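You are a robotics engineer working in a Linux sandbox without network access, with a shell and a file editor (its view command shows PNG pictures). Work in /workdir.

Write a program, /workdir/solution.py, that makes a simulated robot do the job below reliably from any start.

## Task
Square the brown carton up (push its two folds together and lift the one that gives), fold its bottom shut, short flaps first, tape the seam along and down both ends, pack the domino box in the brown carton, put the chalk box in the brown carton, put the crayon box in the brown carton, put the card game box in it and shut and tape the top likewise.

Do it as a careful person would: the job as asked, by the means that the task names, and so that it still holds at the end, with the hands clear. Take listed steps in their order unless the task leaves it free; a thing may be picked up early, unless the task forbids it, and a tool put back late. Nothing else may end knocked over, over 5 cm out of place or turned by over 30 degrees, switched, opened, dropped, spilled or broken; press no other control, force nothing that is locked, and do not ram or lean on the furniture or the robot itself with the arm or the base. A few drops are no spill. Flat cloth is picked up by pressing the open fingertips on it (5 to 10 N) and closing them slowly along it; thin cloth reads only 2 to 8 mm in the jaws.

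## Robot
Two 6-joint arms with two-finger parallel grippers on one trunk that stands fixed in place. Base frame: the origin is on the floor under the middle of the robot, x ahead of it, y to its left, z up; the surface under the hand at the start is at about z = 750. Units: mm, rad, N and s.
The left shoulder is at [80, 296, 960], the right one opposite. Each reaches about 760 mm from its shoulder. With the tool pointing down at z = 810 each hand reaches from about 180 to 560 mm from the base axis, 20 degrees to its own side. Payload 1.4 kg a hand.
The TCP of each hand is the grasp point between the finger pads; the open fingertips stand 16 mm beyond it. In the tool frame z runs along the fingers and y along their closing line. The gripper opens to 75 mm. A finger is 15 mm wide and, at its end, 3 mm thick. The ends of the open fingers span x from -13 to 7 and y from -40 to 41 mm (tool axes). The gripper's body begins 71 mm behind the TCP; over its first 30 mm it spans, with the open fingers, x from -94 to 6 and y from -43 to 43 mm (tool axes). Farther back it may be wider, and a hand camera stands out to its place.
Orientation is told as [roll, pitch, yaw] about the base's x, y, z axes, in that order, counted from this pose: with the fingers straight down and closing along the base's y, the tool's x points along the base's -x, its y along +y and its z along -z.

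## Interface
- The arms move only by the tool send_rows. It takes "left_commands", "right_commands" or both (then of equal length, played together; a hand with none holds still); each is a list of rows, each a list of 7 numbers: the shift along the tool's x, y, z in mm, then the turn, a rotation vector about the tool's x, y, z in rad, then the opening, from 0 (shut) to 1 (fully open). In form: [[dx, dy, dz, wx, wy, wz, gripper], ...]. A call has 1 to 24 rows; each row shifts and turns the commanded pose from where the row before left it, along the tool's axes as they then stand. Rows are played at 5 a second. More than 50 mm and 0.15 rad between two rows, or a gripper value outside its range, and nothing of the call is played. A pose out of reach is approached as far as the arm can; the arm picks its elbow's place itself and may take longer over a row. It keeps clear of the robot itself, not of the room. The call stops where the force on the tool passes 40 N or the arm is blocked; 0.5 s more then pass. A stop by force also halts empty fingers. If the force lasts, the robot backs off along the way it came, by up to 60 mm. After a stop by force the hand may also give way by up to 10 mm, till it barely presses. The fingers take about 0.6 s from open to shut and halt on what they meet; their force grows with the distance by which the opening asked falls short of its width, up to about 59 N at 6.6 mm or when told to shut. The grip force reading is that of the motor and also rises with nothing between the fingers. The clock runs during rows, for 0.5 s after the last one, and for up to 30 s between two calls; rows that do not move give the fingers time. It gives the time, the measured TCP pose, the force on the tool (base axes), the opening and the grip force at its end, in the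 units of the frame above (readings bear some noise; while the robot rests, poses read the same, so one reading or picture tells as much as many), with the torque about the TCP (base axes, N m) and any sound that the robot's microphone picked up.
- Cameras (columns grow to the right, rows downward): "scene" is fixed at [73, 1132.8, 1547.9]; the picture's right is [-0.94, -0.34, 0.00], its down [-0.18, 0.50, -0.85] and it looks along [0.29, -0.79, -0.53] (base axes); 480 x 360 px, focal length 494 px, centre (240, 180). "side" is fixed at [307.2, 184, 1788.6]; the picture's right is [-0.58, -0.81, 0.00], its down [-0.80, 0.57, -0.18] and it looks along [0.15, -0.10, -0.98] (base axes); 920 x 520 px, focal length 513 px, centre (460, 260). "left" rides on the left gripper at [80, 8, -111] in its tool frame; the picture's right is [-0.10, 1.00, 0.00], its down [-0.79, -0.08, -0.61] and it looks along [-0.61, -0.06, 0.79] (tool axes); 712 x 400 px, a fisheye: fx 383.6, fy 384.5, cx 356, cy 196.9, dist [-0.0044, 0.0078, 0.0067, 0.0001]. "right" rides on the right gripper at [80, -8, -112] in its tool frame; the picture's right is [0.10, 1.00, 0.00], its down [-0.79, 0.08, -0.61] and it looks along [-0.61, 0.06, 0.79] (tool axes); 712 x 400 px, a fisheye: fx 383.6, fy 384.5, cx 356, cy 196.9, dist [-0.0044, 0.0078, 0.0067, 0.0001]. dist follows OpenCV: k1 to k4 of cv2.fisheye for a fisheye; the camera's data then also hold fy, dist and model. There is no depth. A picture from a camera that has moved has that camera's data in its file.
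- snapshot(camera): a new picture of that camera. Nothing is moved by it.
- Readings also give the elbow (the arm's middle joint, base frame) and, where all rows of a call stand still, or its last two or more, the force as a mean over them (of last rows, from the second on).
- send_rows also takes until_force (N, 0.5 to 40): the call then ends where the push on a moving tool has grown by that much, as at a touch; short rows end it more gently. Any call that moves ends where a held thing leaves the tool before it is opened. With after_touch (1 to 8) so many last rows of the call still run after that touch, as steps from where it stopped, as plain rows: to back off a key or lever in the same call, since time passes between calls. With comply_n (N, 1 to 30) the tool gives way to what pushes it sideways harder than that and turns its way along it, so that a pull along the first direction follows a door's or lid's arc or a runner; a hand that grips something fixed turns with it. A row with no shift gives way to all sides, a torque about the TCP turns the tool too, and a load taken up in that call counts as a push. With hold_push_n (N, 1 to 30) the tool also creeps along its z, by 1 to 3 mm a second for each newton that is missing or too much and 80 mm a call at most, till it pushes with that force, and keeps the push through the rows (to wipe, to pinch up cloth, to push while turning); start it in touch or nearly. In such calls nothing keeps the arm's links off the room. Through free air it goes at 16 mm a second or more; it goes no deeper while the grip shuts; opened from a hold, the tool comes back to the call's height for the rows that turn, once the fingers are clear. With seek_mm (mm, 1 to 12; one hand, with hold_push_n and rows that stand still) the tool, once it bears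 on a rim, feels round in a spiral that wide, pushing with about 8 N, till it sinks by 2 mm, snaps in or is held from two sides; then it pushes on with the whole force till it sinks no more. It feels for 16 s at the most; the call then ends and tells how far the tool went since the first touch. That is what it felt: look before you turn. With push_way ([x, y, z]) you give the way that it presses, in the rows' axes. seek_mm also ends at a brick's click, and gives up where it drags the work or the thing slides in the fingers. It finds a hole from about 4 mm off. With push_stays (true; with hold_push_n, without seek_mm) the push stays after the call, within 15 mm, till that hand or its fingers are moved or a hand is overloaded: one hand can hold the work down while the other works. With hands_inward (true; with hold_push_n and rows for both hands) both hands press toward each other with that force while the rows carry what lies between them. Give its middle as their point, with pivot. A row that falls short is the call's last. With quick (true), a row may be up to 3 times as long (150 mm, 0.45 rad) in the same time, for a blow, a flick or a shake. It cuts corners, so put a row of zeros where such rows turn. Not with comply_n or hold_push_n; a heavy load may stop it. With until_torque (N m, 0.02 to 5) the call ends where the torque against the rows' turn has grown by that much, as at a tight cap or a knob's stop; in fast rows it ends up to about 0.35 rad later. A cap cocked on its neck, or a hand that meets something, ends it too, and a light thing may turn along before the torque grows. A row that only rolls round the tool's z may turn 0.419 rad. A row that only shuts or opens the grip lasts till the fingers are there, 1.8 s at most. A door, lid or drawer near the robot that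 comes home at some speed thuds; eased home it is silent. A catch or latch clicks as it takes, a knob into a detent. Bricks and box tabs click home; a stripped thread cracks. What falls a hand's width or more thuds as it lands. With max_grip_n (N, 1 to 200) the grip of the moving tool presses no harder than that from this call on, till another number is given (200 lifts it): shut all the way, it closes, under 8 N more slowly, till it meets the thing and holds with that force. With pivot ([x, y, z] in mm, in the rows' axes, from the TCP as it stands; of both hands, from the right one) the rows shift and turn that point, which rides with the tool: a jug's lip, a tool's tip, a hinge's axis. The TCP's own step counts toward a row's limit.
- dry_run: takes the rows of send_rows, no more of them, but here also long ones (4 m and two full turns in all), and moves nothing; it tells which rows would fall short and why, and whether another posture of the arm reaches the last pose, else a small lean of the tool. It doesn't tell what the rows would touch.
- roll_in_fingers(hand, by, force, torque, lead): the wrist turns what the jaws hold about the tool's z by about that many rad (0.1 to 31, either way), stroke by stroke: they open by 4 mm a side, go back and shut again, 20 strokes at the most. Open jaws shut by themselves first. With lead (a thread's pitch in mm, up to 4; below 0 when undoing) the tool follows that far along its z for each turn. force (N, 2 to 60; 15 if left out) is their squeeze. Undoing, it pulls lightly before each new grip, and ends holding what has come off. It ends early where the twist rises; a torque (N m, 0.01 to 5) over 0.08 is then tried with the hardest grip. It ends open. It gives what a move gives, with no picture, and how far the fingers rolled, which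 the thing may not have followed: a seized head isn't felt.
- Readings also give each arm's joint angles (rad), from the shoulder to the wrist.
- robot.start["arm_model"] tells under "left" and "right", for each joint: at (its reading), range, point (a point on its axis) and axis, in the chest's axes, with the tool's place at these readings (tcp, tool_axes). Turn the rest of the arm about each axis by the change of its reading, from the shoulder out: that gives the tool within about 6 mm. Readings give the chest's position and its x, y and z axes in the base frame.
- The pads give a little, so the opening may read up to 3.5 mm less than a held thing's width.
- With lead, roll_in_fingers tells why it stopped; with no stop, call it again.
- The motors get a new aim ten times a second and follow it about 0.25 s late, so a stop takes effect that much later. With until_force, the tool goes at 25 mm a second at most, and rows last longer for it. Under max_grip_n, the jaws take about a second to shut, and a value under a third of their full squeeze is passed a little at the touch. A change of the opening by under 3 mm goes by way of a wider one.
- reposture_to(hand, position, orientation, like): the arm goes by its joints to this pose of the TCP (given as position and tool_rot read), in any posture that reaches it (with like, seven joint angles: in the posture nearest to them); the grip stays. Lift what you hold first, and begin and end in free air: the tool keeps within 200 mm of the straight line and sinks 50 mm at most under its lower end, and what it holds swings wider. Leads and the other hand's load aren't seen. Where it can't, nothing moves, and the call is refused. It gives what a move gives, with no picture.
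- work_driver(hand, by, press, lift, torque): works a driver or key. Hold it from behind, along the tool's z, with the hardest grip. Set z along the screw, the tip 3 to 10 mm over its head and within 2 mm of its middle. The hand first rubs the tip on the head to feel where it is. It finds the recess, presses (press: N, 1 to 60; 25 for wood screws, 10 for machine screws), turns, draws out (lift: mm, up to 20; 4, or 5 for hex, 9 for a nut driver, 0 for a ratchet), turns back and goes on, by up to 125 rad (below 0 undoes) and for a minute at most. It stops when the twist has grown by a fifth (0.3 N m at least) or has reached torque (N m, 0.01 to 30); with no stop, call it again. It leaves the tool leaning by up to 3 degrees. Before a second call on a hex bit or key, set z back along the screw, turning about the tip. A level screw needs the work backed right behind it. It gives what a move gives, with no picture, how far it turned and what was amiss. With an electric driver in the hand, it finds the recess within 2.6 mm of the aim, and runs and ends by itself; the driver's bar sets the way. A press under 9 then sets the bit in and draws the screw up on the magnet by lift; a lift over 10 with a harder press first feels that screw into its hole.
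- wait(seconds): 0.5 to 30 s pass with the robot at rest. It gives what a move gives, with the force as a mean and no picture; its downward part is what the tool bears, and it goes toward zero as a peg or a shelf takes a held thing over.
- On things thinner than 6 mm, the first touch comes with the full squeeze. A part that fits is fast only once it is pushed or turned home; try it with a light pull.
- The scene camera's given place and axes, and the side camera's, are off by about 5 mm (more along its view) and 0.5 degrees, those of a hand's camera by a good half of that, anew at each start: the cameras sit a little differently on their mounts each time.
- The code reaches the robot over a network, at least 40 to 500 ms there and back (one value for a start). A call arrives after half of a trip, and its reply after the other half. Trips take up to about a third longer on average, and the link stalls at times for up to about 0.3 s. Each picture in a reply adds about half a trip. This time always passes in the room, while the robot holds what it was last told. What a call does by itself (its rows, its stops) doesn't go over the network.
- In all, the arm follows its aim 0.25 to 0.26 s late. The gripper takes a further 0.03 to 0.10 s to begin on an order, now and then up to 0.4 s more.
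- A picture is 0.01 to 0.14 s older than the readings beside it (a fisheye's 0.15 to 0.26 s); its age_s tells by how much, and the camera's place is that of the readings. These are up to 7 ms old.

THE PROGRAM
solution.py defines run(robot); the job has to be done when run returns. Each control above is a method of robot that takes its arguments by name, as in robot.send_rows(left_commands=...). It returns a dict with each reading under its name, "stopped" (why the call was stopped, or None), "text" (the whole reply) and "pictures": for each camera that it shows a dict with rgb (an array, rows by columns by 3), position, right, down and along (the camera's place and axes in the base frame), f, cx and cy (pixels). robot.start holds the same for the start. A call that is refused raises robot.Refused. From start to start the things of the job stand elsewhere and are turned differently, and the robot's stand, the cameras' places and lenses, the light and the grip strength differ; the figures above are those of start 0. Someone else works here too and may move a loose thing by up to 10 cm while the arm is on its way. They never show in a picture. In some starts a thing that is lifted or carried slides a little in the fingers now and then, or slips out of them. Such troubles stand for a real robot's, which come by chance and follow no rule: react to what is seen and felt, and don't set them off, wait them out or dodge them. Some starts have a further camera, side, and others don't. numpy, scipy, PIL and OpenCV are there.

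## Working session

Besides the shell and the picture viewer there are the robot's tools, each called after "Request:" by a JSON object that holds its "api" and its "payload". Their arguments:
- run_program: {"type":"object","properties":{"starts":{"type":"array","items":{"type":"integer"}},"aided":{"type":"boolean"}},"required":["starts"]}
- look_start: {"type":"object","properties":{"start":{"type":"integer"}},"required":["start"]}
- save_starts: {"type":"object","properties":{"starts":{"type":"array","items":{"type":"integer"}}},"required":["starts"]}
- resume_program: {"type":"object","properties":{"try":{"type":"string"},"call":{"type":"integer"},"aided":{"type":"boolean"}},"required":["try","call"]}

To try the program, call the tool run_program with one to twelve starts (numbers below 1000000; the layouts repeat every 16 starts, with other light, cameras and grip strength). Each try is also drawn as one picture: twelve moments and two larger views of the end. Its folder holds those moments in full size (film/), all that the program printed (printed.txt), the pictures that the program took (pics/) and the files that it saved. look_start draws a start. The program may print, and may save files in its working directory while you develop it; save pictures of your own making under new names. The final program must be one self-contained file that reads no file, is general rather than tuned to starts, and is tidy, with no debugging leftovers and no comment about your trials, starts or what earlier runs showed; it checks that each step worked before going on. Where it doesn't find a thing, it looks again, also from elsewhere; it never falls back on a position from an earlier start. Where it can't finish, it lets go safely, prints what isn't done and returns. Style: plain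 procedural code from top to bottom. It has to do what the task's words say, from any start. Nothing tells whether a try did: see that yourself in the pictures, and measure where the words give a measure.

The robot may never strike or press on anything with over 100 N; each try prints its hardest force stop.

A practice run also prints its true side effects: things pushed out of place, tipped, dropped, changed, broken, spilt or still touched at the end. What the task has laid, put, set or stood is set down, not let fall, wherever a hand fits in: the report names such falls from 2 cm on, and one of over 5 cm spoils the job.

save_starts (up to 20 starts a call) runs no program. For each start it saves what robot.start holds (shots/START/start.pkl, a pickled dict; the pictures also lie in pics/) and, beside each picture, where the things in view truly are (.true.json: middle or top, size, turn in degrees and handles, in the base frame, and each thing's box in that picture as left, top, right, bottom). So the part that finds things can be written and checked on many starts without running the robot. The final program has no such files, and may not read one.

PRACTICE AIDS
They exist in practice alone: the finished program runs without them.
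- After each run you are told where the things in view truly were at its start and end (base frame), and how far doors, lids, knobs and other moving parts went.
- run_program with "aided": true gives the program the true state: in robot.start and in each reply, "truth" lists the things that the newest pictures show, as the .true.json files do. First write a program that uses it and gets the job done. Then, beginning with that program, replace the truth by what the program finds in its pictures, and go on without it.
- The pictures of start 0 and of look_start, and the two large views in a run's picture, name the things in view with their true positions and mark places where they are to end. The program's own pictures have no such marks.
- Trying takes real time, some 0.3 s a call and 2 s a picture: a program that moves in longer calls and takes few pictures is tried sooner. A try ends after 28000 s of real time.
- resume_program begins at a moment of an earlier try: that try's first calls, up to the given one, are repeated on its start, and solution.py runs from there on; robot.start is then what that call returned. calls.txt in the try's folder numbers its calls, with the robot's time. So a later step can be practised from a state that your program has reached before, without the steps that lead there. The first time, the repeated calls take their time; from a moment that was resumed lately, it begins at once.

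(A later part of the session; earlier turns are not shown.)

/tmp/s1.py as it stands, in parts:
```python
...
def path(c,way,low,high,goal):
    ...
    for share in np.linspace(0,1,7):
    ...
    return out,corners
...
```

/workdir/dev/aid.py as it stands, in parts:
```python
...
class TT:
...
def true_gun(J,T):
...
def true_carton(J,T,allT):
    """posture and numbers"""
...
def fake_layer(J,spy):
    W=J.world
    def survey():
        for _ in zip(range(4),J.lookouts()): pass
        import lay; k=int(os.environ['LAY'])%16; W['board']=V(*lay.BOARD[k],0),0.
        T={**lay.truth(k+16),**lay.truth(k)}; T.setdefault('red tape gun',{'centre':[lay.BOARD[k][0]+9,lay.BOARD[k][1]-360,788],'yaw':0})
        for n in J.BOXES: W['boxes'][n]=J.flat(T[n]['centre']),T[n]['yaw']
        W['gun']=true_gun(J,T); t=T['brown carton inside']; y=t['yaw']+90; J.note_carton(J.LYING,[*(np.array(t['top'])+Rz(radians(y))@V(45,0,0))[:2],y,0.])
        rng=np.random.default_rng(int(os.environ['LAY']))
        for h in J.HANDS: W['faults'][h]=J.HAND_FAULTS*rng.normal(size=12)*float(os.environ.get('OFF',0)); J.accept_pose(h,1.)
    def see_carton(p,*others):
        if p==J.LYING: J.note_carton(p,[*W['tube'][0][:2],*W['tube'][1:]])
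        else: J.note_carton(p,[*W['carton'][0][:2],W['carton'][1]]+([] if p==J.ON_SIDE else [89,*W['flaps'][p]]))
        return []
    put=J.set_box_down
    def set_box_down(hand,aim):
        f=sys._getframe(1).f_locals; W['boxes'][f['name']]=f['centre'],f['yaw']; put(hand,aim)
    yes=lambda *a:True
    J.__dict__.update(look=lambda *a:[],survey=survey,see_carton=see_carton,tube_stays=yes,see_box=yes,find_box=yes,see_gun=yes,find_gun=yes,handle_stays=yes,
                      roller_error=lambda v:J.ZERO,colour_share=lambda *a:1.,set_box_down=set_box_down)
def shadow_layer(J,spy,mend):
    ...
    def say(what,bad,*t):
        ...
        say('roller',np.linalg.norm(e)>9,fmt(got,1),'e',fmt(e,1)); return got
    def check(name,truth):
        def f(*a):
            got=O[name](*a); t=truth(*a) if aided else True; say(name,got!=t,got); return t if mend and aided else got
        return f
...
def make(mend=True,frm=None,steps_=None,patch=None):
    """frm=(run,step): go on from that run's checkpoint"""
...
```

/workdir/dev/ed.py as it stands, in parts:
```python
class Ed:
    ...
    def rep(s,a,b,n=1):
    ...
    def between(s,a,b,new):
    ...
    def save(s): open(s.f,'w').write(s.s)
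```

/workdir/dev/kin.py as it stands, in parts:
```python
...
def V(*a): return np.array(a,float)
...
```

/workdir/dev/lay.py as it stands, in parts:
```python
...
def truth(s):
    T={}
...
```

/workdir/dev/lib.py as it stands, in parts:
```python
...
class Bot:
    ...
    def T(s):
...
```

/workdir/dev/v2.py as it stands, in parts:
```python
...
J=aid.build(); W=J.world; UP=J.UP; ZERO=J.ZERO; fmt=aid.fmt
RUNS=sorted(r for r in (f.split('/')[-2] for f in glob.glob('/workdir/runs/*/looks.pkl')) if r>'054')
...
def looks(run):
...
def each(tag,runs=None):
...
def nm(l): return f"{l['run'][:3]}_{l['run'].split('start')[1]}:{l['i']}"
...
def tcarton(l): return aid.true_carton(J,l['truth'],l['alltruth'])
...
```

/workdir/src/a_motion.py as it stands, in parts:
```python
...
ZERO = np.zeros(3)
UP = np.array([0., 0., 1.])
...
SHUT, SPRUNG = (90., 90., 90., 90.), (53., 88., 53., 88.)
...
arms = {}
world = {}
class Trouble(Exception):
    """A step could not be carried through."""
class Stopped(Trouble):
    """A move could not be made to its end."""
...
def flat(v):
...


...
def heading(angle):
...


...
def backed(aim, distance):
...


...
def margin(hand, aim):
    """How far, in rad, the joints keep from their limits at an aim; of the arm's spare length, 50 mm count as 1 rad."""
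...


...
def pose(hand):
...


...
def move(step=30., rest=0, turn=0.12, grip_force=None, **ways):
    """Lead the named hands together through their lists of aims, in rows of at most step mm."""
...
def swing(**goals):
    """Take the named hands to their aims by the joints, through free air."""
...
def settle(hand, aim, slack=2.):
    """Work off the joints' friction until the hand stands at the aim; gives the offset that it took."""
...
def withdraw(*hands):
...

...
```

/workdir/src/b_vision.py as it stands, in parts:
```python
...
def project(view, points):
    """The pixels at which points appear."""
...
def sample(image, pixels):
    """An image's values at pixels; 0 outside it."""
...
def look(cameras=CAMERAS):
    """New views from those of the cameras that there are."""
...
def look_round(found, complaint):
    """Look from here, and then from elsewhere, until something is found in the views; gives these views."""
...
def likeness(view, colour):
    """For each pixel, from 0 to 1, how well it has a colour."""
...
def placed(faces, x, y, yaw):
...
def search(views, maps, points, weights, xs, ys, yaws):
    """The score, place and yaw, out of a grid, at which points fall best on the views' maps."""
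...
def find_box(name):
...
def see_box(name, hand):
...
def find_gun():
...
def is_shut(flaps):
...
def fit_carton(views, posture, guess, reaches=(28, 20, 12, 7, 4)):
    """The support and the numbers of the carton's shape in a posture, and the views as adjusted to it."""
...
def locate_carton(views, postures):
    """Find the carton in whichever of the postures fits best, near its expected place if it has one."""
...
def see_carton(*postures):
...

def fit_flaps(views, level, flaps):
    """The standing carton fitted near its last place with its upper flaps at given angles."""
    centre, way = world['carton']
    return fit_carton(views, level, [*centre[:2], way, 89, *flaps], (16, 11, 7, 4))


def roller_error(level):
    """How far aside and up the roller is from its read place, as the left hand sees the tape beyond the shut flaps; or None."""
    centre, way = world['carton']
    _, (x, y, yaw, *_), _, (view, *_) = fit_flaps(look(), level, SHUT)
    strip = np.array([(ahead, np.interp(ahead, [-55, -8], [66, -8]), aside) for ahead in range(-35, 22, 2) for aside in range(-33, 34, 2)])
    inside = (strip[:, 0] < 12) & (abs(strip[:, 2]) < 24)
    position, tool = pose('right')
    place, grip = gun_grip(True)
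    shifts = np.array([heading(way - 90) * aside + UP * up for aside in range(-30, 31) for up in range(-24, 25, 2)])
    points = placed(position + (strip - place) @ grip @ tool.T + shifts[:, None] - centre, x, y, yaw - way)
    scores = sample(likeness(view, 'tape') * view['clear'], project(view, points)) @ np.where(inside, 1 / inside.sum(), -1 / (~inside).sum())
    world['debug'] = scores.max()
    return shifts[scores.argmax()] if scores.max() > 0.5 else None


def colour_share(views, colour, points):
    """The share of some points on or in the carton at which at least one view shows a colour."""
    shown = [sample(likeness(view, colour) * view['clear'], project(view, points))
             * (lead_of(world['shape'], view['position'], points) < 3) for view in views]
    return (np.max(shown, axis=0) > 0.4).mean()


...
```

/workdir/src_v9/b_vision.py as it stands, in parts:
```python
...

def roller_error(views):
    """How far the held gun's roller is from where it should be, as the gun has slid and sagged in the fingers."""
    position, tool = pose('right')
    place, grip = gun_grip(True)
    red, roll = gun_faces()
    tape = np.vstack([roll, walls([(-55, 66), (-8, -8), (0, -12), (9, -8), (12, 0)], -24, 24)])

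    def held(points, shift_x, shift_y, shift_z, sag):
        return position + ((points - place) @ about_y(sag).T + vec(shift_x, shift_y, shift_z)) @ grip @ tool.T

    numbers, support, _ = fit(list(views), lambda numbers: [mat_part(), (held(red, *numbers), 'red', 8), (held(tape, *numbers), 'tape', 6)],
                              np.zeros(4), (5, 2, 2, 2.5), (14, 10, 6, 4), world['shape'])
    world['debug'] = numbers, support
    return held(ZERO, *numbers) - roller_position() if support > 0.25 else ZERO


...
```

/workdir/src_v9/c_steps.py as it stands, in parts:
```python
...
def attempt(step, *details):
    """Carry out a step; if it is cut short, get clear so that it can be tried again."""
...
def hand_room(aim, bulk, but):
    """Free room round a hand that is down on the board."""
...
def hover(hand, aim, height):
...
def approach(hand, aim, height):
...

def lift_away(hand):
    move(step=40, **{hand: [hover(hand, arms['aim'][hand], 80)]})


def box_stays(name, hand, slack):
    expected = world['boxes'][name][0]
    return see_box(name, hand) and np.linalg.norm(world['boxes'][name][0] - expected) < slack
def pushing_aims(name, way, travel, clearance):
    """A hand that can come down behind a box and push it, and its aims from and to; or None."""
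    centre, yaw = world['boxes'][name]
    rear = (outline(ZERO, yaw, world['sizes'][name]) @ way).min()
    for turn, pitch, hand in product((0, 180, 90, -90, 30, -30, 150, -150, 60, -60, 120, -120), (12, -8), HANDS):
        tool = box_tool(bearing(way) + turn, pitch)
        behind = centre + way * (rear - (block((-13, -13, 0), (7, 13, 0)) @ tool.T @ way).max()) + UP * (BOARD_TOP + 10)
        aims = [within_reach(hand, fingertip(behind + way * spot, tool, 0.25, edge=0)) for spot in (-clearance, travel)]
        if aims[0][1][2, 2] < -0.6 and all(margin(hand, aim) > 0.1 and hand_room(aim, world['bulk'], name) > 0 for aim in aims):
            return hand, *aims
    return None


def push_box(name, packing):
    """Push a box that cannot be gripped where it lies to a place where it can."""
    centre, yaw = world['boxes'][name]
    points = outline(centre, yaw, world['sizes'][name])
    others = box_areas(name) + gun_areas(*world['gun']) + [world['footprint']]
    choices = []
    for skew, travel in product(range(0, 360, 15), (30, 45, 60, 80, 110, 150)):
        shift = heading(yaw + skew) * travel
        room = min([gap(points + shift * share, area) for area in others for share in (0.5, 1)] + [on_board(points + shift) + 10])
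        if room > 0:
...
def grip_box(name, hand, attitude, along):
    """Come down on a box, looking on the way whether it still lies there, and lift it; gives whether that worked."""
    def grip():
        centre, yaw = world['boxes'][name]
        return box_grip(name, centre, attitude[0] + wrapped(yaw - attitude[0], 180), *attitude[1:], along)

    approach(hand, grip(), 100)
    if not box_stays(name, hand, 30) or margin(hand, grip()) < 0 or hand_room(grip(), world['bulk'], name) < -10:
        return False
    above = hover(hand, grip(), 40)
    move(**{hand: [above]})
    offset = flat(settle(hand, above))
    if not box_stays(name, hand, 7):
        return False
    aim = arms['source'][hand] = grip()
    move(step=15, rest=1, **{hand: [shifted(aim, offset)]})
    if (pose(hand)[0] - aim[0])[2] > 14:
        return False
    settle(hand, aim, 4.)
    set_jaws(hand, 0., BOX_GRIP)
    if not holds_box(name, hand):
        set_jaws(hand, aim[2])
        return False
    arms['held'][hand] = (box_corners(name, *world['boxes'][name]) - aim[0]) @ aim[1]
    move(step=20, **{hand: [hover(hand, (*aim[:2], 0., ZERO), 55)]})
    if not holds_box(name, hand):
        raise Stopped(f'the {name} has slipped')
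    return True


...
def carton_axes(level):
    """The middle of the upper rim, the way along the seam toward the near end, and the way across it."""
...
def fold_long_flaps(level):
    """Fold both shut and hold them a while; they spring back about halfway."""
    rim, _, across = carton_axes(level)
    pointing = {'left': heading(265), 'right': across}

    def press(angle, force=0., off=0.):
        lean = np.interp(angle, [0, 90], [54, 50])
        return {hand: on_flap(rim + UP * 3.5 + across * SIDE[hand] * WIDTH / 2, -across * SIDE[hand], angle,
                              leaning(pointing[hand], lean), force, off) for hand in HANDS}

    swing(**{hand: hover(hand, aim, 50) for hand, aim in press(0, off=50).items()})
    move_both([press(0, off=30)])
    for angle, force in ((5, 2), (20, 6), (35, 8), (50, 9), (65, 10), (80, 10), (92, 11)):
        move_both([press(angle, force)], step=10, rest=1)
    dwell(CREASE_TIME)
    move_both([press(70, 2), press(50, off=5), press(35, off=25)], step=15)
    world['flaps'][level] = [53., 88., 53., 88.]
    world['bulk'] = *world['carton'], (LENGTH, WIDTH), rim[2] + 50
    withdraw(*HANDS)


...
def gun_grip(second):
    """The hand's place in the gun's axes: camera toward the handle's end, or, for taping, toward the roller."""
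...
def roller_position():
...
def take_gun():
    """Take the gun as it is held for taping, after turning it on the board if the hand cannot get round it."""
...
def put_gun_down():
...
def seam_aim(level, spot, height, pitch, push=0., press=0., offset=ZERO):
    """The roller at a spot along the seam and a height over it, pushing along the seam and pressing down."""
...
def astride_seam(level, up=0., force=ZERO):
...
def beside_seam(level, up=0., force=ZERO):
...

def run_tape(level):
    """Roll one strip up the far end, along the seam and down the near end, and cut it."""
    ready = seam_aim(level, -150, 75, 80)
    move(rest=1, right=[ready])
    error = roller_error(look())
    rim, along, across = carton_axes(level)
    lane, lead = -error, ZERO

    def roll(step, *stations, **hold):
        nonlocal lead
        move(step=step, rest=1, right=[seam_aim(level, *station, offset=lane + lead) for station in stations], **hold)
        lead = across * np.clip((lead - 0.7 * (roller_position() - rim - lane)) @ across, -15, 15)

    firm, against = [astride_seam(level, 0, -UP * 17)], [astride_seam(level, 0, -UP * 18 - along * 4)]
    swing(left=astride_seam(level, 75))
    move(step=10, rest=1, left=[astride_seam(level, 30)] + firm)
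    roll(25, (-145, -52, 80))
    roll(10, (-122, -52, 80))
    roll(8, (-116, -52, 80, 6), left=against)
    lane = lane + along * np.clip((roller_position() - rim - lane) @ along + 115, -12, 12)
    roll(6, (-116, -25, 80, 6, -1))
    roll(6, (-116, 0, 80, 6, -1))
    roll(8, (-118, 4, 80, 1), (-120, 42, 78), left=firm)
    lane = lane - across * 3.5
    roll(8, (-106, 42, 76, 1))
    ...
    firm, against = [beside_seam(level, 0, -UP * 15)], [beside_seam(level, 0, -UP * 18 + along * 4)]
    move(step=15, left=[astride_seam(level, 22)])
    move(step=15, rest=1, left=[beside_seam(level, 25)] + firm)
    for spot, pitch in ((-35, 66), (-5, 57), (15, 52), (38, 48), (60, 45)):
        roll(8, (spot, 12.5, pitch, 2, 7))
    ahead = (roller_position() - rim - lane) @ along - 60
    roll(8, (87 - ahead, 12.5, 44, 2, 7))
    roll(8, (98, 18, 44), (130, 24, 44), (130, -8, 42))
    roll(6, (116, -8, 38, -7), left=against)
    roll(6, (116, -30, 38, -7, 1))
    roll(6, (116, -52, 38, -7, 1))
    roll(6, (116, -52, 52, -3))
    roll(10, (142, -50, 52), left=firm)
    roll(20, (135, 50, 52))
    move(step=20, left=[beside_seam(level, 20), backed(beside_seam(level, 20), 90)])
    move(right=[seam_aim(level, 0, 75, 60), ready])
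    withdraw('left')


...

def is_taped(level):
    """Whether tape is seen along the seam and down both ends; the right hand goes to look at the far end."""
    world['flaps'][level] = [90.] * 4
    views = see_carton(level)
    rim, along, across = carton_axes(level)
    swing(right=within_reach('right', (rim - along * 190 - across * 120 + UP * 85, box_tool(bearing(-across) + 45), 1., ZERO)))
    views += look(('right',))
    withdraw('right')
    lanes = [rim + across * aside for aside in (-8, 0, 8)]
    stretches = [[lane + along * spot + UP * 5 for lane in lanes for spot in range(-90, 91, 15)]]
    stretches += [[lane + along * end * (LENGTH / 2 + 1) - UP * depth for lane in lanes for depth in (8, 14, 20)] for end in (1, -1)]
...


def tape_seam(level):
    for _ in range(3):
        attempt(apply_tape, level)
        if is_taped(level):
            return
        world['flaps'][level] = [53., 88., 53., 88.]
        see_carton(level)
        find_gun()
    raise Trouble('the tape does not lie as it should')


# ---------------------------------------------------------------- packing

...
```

View /workdir/v/a.png

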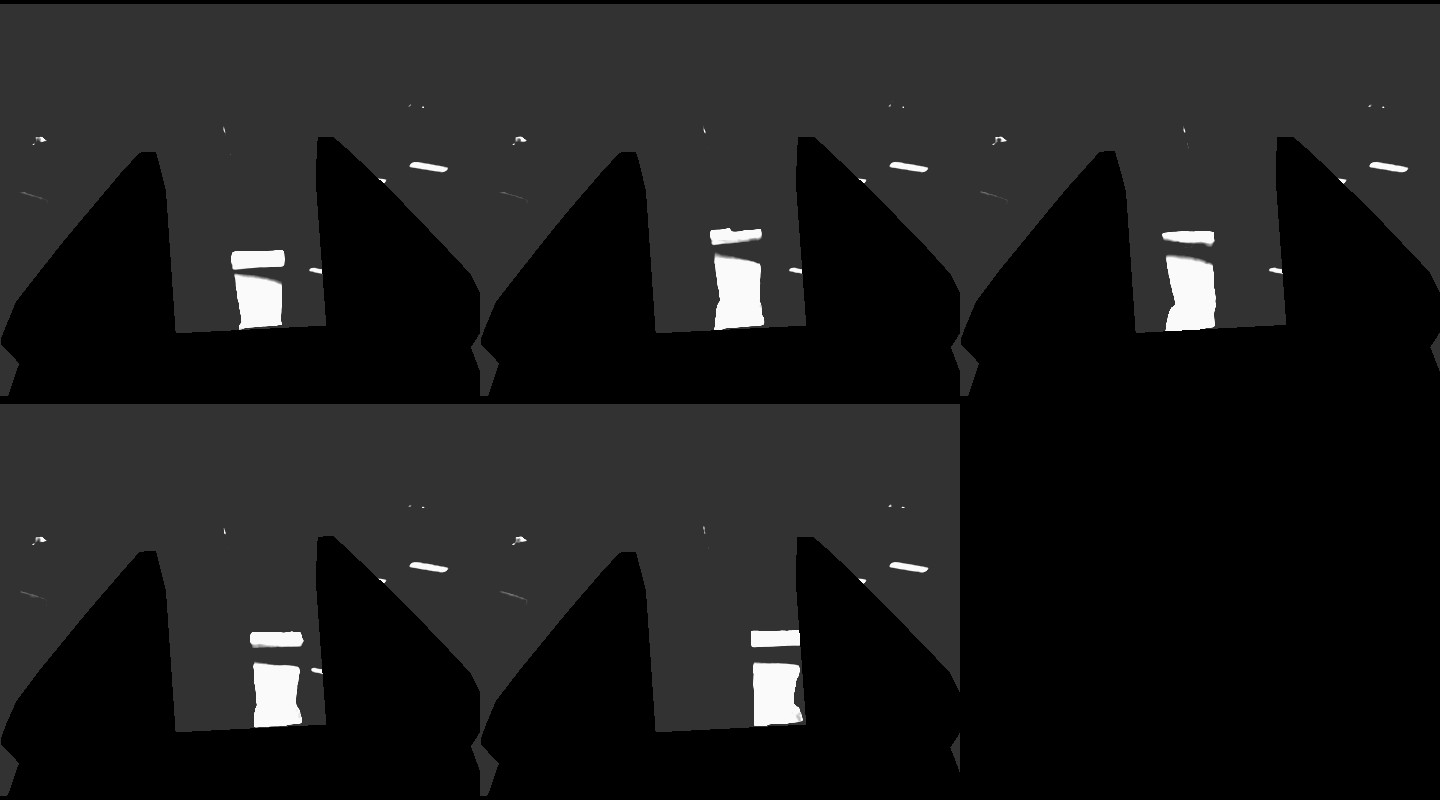

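```bash
cd /workdir; python3 - <<'E'
import re,glob,numpy as np
np.set_printoptions(precision=1,suppress=True,linewidth=200)
G=[];T=[]
c,s=np.cos(np.radians(153)),np.sin(np.radians(153)); A=np.array([[c,s,0],[s,-c,0],[0,0,1]])
for f in glob.glob('runs/*/vis.txt'):
    for l in open(f):
        m=re.search(r'roller (\S+) (\S+) (\S+) e (\S+) (\S+) (\S+)',l)
        if m:
            v=np.array(m.groups(),float)
            if abs(v[4])<30: G.append(A@v[:3]); T.append(A@(v[:3]-v[3:]))
G=np.array(G);T=np.array(T); print(len(G),'got',G.mean(0),G.std(0),'true',T.mean(0),T.std(0),'resid',(G-T).std(0),T.min(0),T.max(0))
E
grep -n "def true_gun" -A22 dev/lib.py
```

```text
33 got [ 1.  -5.2 -1.8] [1.  3.1 2.4] true [ 2.1 -0.8 -3.6] [2.6 3.6 1.9] resid [2.4 2.3 1.7] [-1.6 -6.5 -9.2] [10.2 14.  -0.4]
146:def true_gun(g,G0):
147-    c=np.array(g['centre']); hd=np.array(g['handles'][0])
148-    def f(w):
149-        G=Rot.from_rotvec(w).as_matrix()@G0
150-        return np.r_[G@V(-93,-17,0)-(hd-c),1.6*(degrees(acos(np.clip(G[2,2],-1,1)))-g['tilt']),1.6*hypot(*G[:2,0])*degrees(wrap(atan2(G[1,0],G[0,0])-radians(g['yaw']))),0.01*w]
151-    G=Rot.from_rotvec(least_squares(f,np.zeros(3)).x).as_matrix()@G0
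152-    return c+G@V(141,-50,-2),G
153-
154-def hold_gun(grip,W=3.7):
155-    LOAD['right']=(W,grip[1].T@(V(-115,55,0)-grip[0]),grip[1].T@(-grip[0]))
156-def gun_path(b,grip,way,n=8):
157-    """way: list of (roller,G[,F])"""
158-    r0,G0=gun_of(*b.des['right'][:2],grip); F0=b.des['right'][3]; out=[]
159-    for w in way:
160-        r,G=w[:2]; F=np.array(w[2],float) if len(w)>2 else Z
161-        m=max(1,int(np.ceil(angle(G0,G)/0.1)))
162-        out+=[(*tool_of(r0+(r-r0)*k/m,slerp(G0,G,k/m),grip),None,F0+(F-F0)*k/m) for k in range(1,m+1)]
163-        r0,G0,F0=r,G,F
164-    return out
165-def gunrep(b,grip):
166-    g=b.T().get('red tape gun'); r,G=gun_of(*b.pose('right'),grip); rd,Gd=gun_of(*b.des['right'][:2],grip)
167-    s=f"   {b.n} meas {r.round(0)} d {(r-rd).round(0)} {np.degrees(Rot.from_matrix(Gd.T@G).as_rotvec()).round(1)}"
168-    if g:
```

```bash
cd /workdir; python3 - <<'E'
import sys; sys.path.insert(0,'dev')
from ed import Ed
e=Ed('src/b_vision.py')
e.between("def roller_error(level):","def colour_share(views",'''def see_flaps(level):
    """Look whether the upper flaps lie shut or have sprung back; gives the views."""
    def found(views):
        world['flaps'][level] = max((SHUT, SPRUNG), key=lambda flaps: fit_flaps(views, level, flaps)[0])
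        return locate_carton(views, [level])

    return look_round(found, 'the carton is not to be seen as it should stand')


def roller_error(level):
    """How far across the seam the roller is from its read place, as the left hand sees the gun's tape beyond the shut flaps."""
    centre, way = world['carton']
    _, (x, y, yaw, *_), _, (view, *_) = fit_flaps(look(), level, SHUT)
    strip = np.array([(ahead, np.interp(ahead, [-55, -8], [66, -8]), aside) for ahead in range(-35, 2, 3) for aside in range(-33, 34, 2)])
    inside = abs(strip[:, 2]) < 24
    position, tool = pose('right')
    place, grip = gun_grip(True)
    errors = np.arange(-40, 41)
    points = position + (strip - place) @ grip @ tool.T + heading(way - 90) * errors[:, None, None]
    shown = sample(likeness(view, 'tape') * view['clear'], project(view, placed(points - centre, x, y, yaw - way)))
    scores = shown[:, inside].mean(axis=1) - shown[:, ~inside].mean(axis=1)
    world['debug'] = scores.max()
    return errors[scores.argmax()] if scores.max() > 0.35 else np.inf


''')
e.save()
e=Ed('src/c_steps.py')
e.between("def run_tape(level):","    roll(25, (-145",'''def run_tape(level, aside):
    """Roll one strip up the far end, along the seam and down the near end, and cut it."""
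    rim, along, across = carton_axes(level)
    firm, against = [astride_seam(level, 0, -UP * 17)], [astride_seam(level, 0, -UP * 18 - along * 4)]
    swing(left=astride_seam(level, 75))
    move(step=10, rest=1, left=[astride_seam(level, 30)] + firm, right=[seam_aim(level, -155, 40, 80)])
    error = roller_error(level)
    if abs(error) > 18:
        raise Stopped('the tape gun has slid in the fingers')
    lane, lead = across * (aside - error) + UP * 2, ZERO

    def roll(step, *stations, **hold):
        nonlocal lead
        move(step=step, rest=1, right=[seam_aim(level, *station, offset=lane + lead) for station in stations], **hold)
        lead = across * np.clip((lead - 0.7 * (roller_position() - rim - lane)) @ across, -15, 15)

''')
e.rep("""    roll(6, (116, -8, 38, -7), left=against)
""","""    lead = lead + across * 4
    roll(6, (116, -8, 38, -7), left=against)
""")
e.between("    roll(20, (135, 50, 52))","def is_taped",'''    roll(20, (138, 85, 56))
    move(step=20, left=[beside_seam(level, 20), backed(beside_seam(level, 20), 90)])
    move(right=[seam_aim(level, 0, 85, 62), seam_aim(level, -150, 85, 80)])
    withdraw('left')


def apply_tape(level, aside):
    take_gun()
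    swing(right=seam_aim(level, -160, 75, 80))
    run_tape(level, aside)
    put_gun_down()


''')
e.rep("""    world['flaps'][level] = [90.] * 4
    views = see_carton(level)
""","""    views = see_flaps(level)
    if not is_shut(world['flaps'][level]):
        return False
""")
e.between("def tape_seam(level):","# ---------------------------------------------------------------- packing",'''def tape_seam(level):
    for aside in (0, 0, 5, -5, 0):
        attempt(apply_tape, level, aside)
        if is_taped(level):
            return
        find_gun()
    raise Trouble('the tape does not lie as it should')


''')
e.rep("world['flaps'][level] = [53., 88., 53., 88.]","world['flaps'][level] = SPRUNG")
e.between("    approach(hand, grip(), 100)\n","    aim = arms['source'][hand] = grip()",'''    approach(hand, grip(), 100)
    if not box_stays(name, hand, 30):
        return False
    for slack in (7, 7, 10):
        if margin(hand, grip()) < 0 or hand_room(grip(), world['bulk'], name) < -10:
            return False
        above, expected = hover(hand, grip(), 40), world['boxes'][name][0]
        move(**{hand: [above]})
        offset = flat(settle(hand, above))
        if not box_stays(name, hand, 25):
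            return False
        if np.linalg.norm(world['boxes'][name][0] - expected) < slack:
            break
    else:
        return False
''')
e.save()
e=Ed('dev/aid.py')
e.between("    def roller_error(views):","    def check(name,truth)",'''    def roller_error(level):
        got=O['roller_error'](level); true=got
        if aided:
            rim,al,ac=J.carton_axes(level); tc=true_carton(J,spy.fresh,spy.truth)[1]
            true=J.heading(tc[2]-90)@(lib.true_gun(spy.truth['red tape gun'],J.pose('right')[1]@J.gun_grip(True)[1].T)[0]-V(tc[0],tc[1],0))-ac@(J.roller_position()-rim)-4
        say('roller',abs(got-true)>5 or abs(got)>18,f'{got:.0f} true {true:.1f}'); return got
''')
e.rep("roller_error=lambda v:J.ZERO,","roller_error=lambda v:0.,see_flaps=lambda level:(W['flaps'].update({level:J.SHUT}),see_carton(level))[1],")
e.save()
E
cat > dev/t_roll.py <<'E'
import sys; sys.path.insert(0,'dev')
from v2 import *
np.set_printoptions(precision=1,suppress=True,linewidth=200)
for l in looks('066_start114')[-5:]:
    vs=views(l); J.look=lambda *a:list(vs)
    print(nm(l),J.roller_error(J.BOTTOM_UP_Z),round(W['debug'],2))
runs=[r for r in RUNS if r[:3] in('058','062','063','064','065')]
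for tag in ('is_taped','repeat'):
  out=[]
  for l in each(tag,runs):
    if not l['tag'].startswith('see_carton'): continue
    lev,tn=tcarton(l)
    if len(tn)<5 or min(tn[4:])<40: continue
    vs=views(l); out.append(f"{min(tn[4:]):.0f}:{J.fit_flaps(vs,lev,J.SHUT)[0]:.2f}/{J.fit_flaps(vs,lev,J.SPRUNG)[0]:.2f}")
  print(tag,' '.join(out))
E
python3 dev/t_roll.py
```

```text
066_114:8 8 0.69
066_114:9 8 0.6
066_114:10 10 0.67
066_114:11 5 0.57
066_114:12 7 0.59
is_taped 90:0.63/0.62 90:0.62/0.63 89:0.68/0.65 90:0.56/0.60 90:0.59/0.63 90:0.56/0.56 90:0.55/0.57 90:0.53/0.57 90:0.51/0.54 90:0.64/0.65 90:0.57/0.61 90:0.62/0.63 90:0.60/0.64 90:0.65/0.67 90:0.55/0.63 90:0.67/0.66 90:0.57/0.64 90:0.65/0.64 90:0.61/0.64 90:0.59/0.63 90:0.61/0.65 90:0.62/0.66
repeat 53:0.67/0.82 90:0.68/0.71 53:0.60/0.83 53:0.64/0.81 89:0.70/0.71 53:0.60/0.83 53:0.63/0.83 90:0.62/0.73 53:0.59/0.78 90:0.60/0.70 53:0.55/0.79 53:0.52/0.71 90:0.57/0.63 53:0.49/0.71 53:0.63/0.82 90:0.67/0.68 53:0.56/0.79 53:0.62/0.84 90:0.68/0.71 53:0.55/0.82 53:0.65/0.83 90:0.69/0.70 53:0.55/0.80 53:0.64/0.80 90:0.61/0.74 53:0.58/0.84 53:0.58/0.75 53:0.58/0.80 90:0.63/0.66
```

```bash
cd /workdir; python3 - <<'E'
import sys; sys.path.insert(0,'dev')
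from ed import Ed
e=Ed('src/b_vision.py')
e.between("def fit_flaps(views","def roller_error",'''def see_taped_carton(level):
    """Find the carton with its upper flaps shut, or else sprung back; gives the views."""
    def found(views, flaps):
        world['flaps'][level] = flaps
        return locate_carton(views, [level])

    return look_round(lambda views: found(views, SHUT) or found(views, SPRUNG), 'the carton is not to be seen as it should stand')


''')
e.rep("fit_flaps(look(), level, SHUT)","fit_carton(look(), level, [*centre[:2], way, 89, *SHUT], (16, 11, 7, 4))")
e.save()
e=Ed('src/c_steps.py')
e.rep("""    views = see_flaps(level)
    if not is_shut(world['flaps'][level]):
        return False
""","""    views = see_taped_carton(level)
""")
e.rep("""            return
        find_gun()
    raise Trouble('the tape does""","""            return
        world['flaps'][level] = SPRUNG
        see_carton(level)
        find_gun()
    raise Trouble('the tape does""")
e.save()
e=Ed('dev/aid.py')
e.rep("see_flaps=lambda","see_taped_carton=lambda")
e.save()
E
cat dev/fk.sh; time bash dev/fk.sh 0 1 2 3 4 5 6 7 8 9 10 11 12 13 14 15 2>&1 | cut -c1-220 | tail -60
```

```text
#!/bin/bash
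# all warnings once, with the starts where they occur
cd /workdir; for s in "$@"; do echo $s; done | xargs -P2 -I{} sh -c 'python dev/fake2.py {} > /tmp/fk_{}.txt 2>&1'
python - "$@" <<'P'
import sys,re,collections
W=collections.OrderedDict(); T=[]
for s in sys.argv[1:]:
    L=open(f'/tmp/fk_{s}.txt').read().split('\n')
    for l in L:
        m=re.match(r'\s+FAKE (.*) (\S+)$',l)
        if m: W.setdefault(m[1].replace("'",''),[]).append(f'{s}:{m[2]}')
        elif l.startswith('=='): T.append(s+':'+l.split()[4])
        elif l.startswith('#'): W.setdefault(l[:140],[]).append(f'{s}:0')
        elif 'Error' in l: W.setdefault(str([x.split('"')[-1].strip(', ') for x in L if x.startswith('  File')][-3:])+l[:100],[]).append(f'{s}:0')
for k,v in W.items(): print(k,*(v if len(v)<5 else [f'{len(v)}x',min(v,key=lambda x:float(x.split(':')[1]))]))
print(*T)
P
carton left [set_creases:440, attempt:27] 16x 0:-3
hand-hand [fold_short_flaps:610, attempt:27] 16x 0:-15
hand-hand [fold_long_flaps:648, attempt:27] 16x 0:-2
domino box left [open_tube:395, attempt:27] 1:-3 6:-2
beam right [set_box_down:244, move_box_clear:280] 5:0 8:0 13:0 14:0
beam right [set_jaws:455, set_box_down:246] 5:0 8:0 13:0 14:0
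beam left [push_box:173, pick_box:229] 15:-2
beam left [push_box:174, pick_box:229] 15:-1
0:810 1:726 2:784 3:788 4:769 5:766 6:805 7:745 8:741 9:777 10:790 11:754 12:760 13:764 14:764 15:787
real	2m1.767s
user	3m54.243s
sys	0m6.378s
```

```bash
cd /workdir; python3 - <<'E'
import sys; sys.path.insert(0,'dev')
from v2 import *
import re
runs=[r for r in RUNS if r[:3] in('055','056','058','062')]
out=[]
for r in runs:
    try: L=looks(r)
    except AssertionError: continue
    for line in open(f'runs/{r}/vis.txt'):
        m=re.match(r'(\d+) c\d+ (\w+) tube_stays (\w+) \(\((\S+?)\),\[(.*)\]',line)
        if m:
            n=[float(x.strip('()')) for x in m[5].split(',')]; t=L[int(m[1])]['world']['tube']
            out.append(f"{n[0]-t[0][0]:.0f},{n[1]-t[0][1]:.0f},{n[2]-t[1]:.1f}({m[4]})")
print(' '.join(out))
E
```

```text
-1,-1,0.0(0.58) -0,3,0.2(0.51) -0,-0,0.1(0.56) -0,-0,0.1(0.56) -1,-1,0.2(0.56) -0,1,0.0(0.54) -0,-0,0.1(0.55) -0,-1,0.2(0.55) -0,1,0.1(0.55) -0,-1,0.1(0.54) -1,0,0.1(0.56) -1,-1,0.1(0.56) -2,-0,0.6(0.58) -1,-0,0.2(0.56) -0,-1,0.1(0.54) -0,-1,0.1(0.56) -0,-1,0.1(0.58) -1,-1,0.2(0.58) -1,-0,0.2(0.61) -1,-0,0.1(0.56) -1,0,0.3(0.52) -1,0,0.1(0.50) -0,-1,0.2(0.56)
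```

```bash
cd /workdir; python3 - <<'E'
import sys; sys.path.insert(0,'dev')
from ed import Ed
e=Ed('src/c_steps.py')
e.rep('''to a place where it can."""''','''to a place where it can; gives the hand."""''')
e.rep("""            lift_away(hand)
            withdraw(hand)
            return
    raise Trouble(f'the {name} is out of reach')""","""            return hand
    raise Trouble(f'the {name} is out of reach')""")
e.rep("            push_box(name, packing)\n","            hand = push_box(name, packing)\n")
e.rep("""            lift_away(hand)
            withdraw(hand)
        find_box(name)
    raise Trouble(f'the {name} could not be gripped')""","""        lift_away(hand)
        seen = see_box(name, hand)
        withdraw(hand)
        if not seen:
            find_box(name)
    raise Trouble(f'the {name} could not be gripped')""")
e.save()
E
bash dev/fk.sh 15 9 2>&1 | cut -c1-220 | tail; cat > solution.py <<'E'
import sys; sys.path.insert(0,'/workdir/dev')
import aid
run=aid.make(False)
E
```

```text
beam left [push_box:173, pick_box:227] 15:-2
beam left [push_box:174, pick_box:227] 15:-1
carton left [set_creases:440, attempt:27] 15:-3 9:-3
hand-hand [fold_short_flaps:610, attempt:27] 15:-15 9:-15
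hand-hand [fold_long_flaps:648, attempt:27] 15:-2 9:-2
15:787 9:777
```

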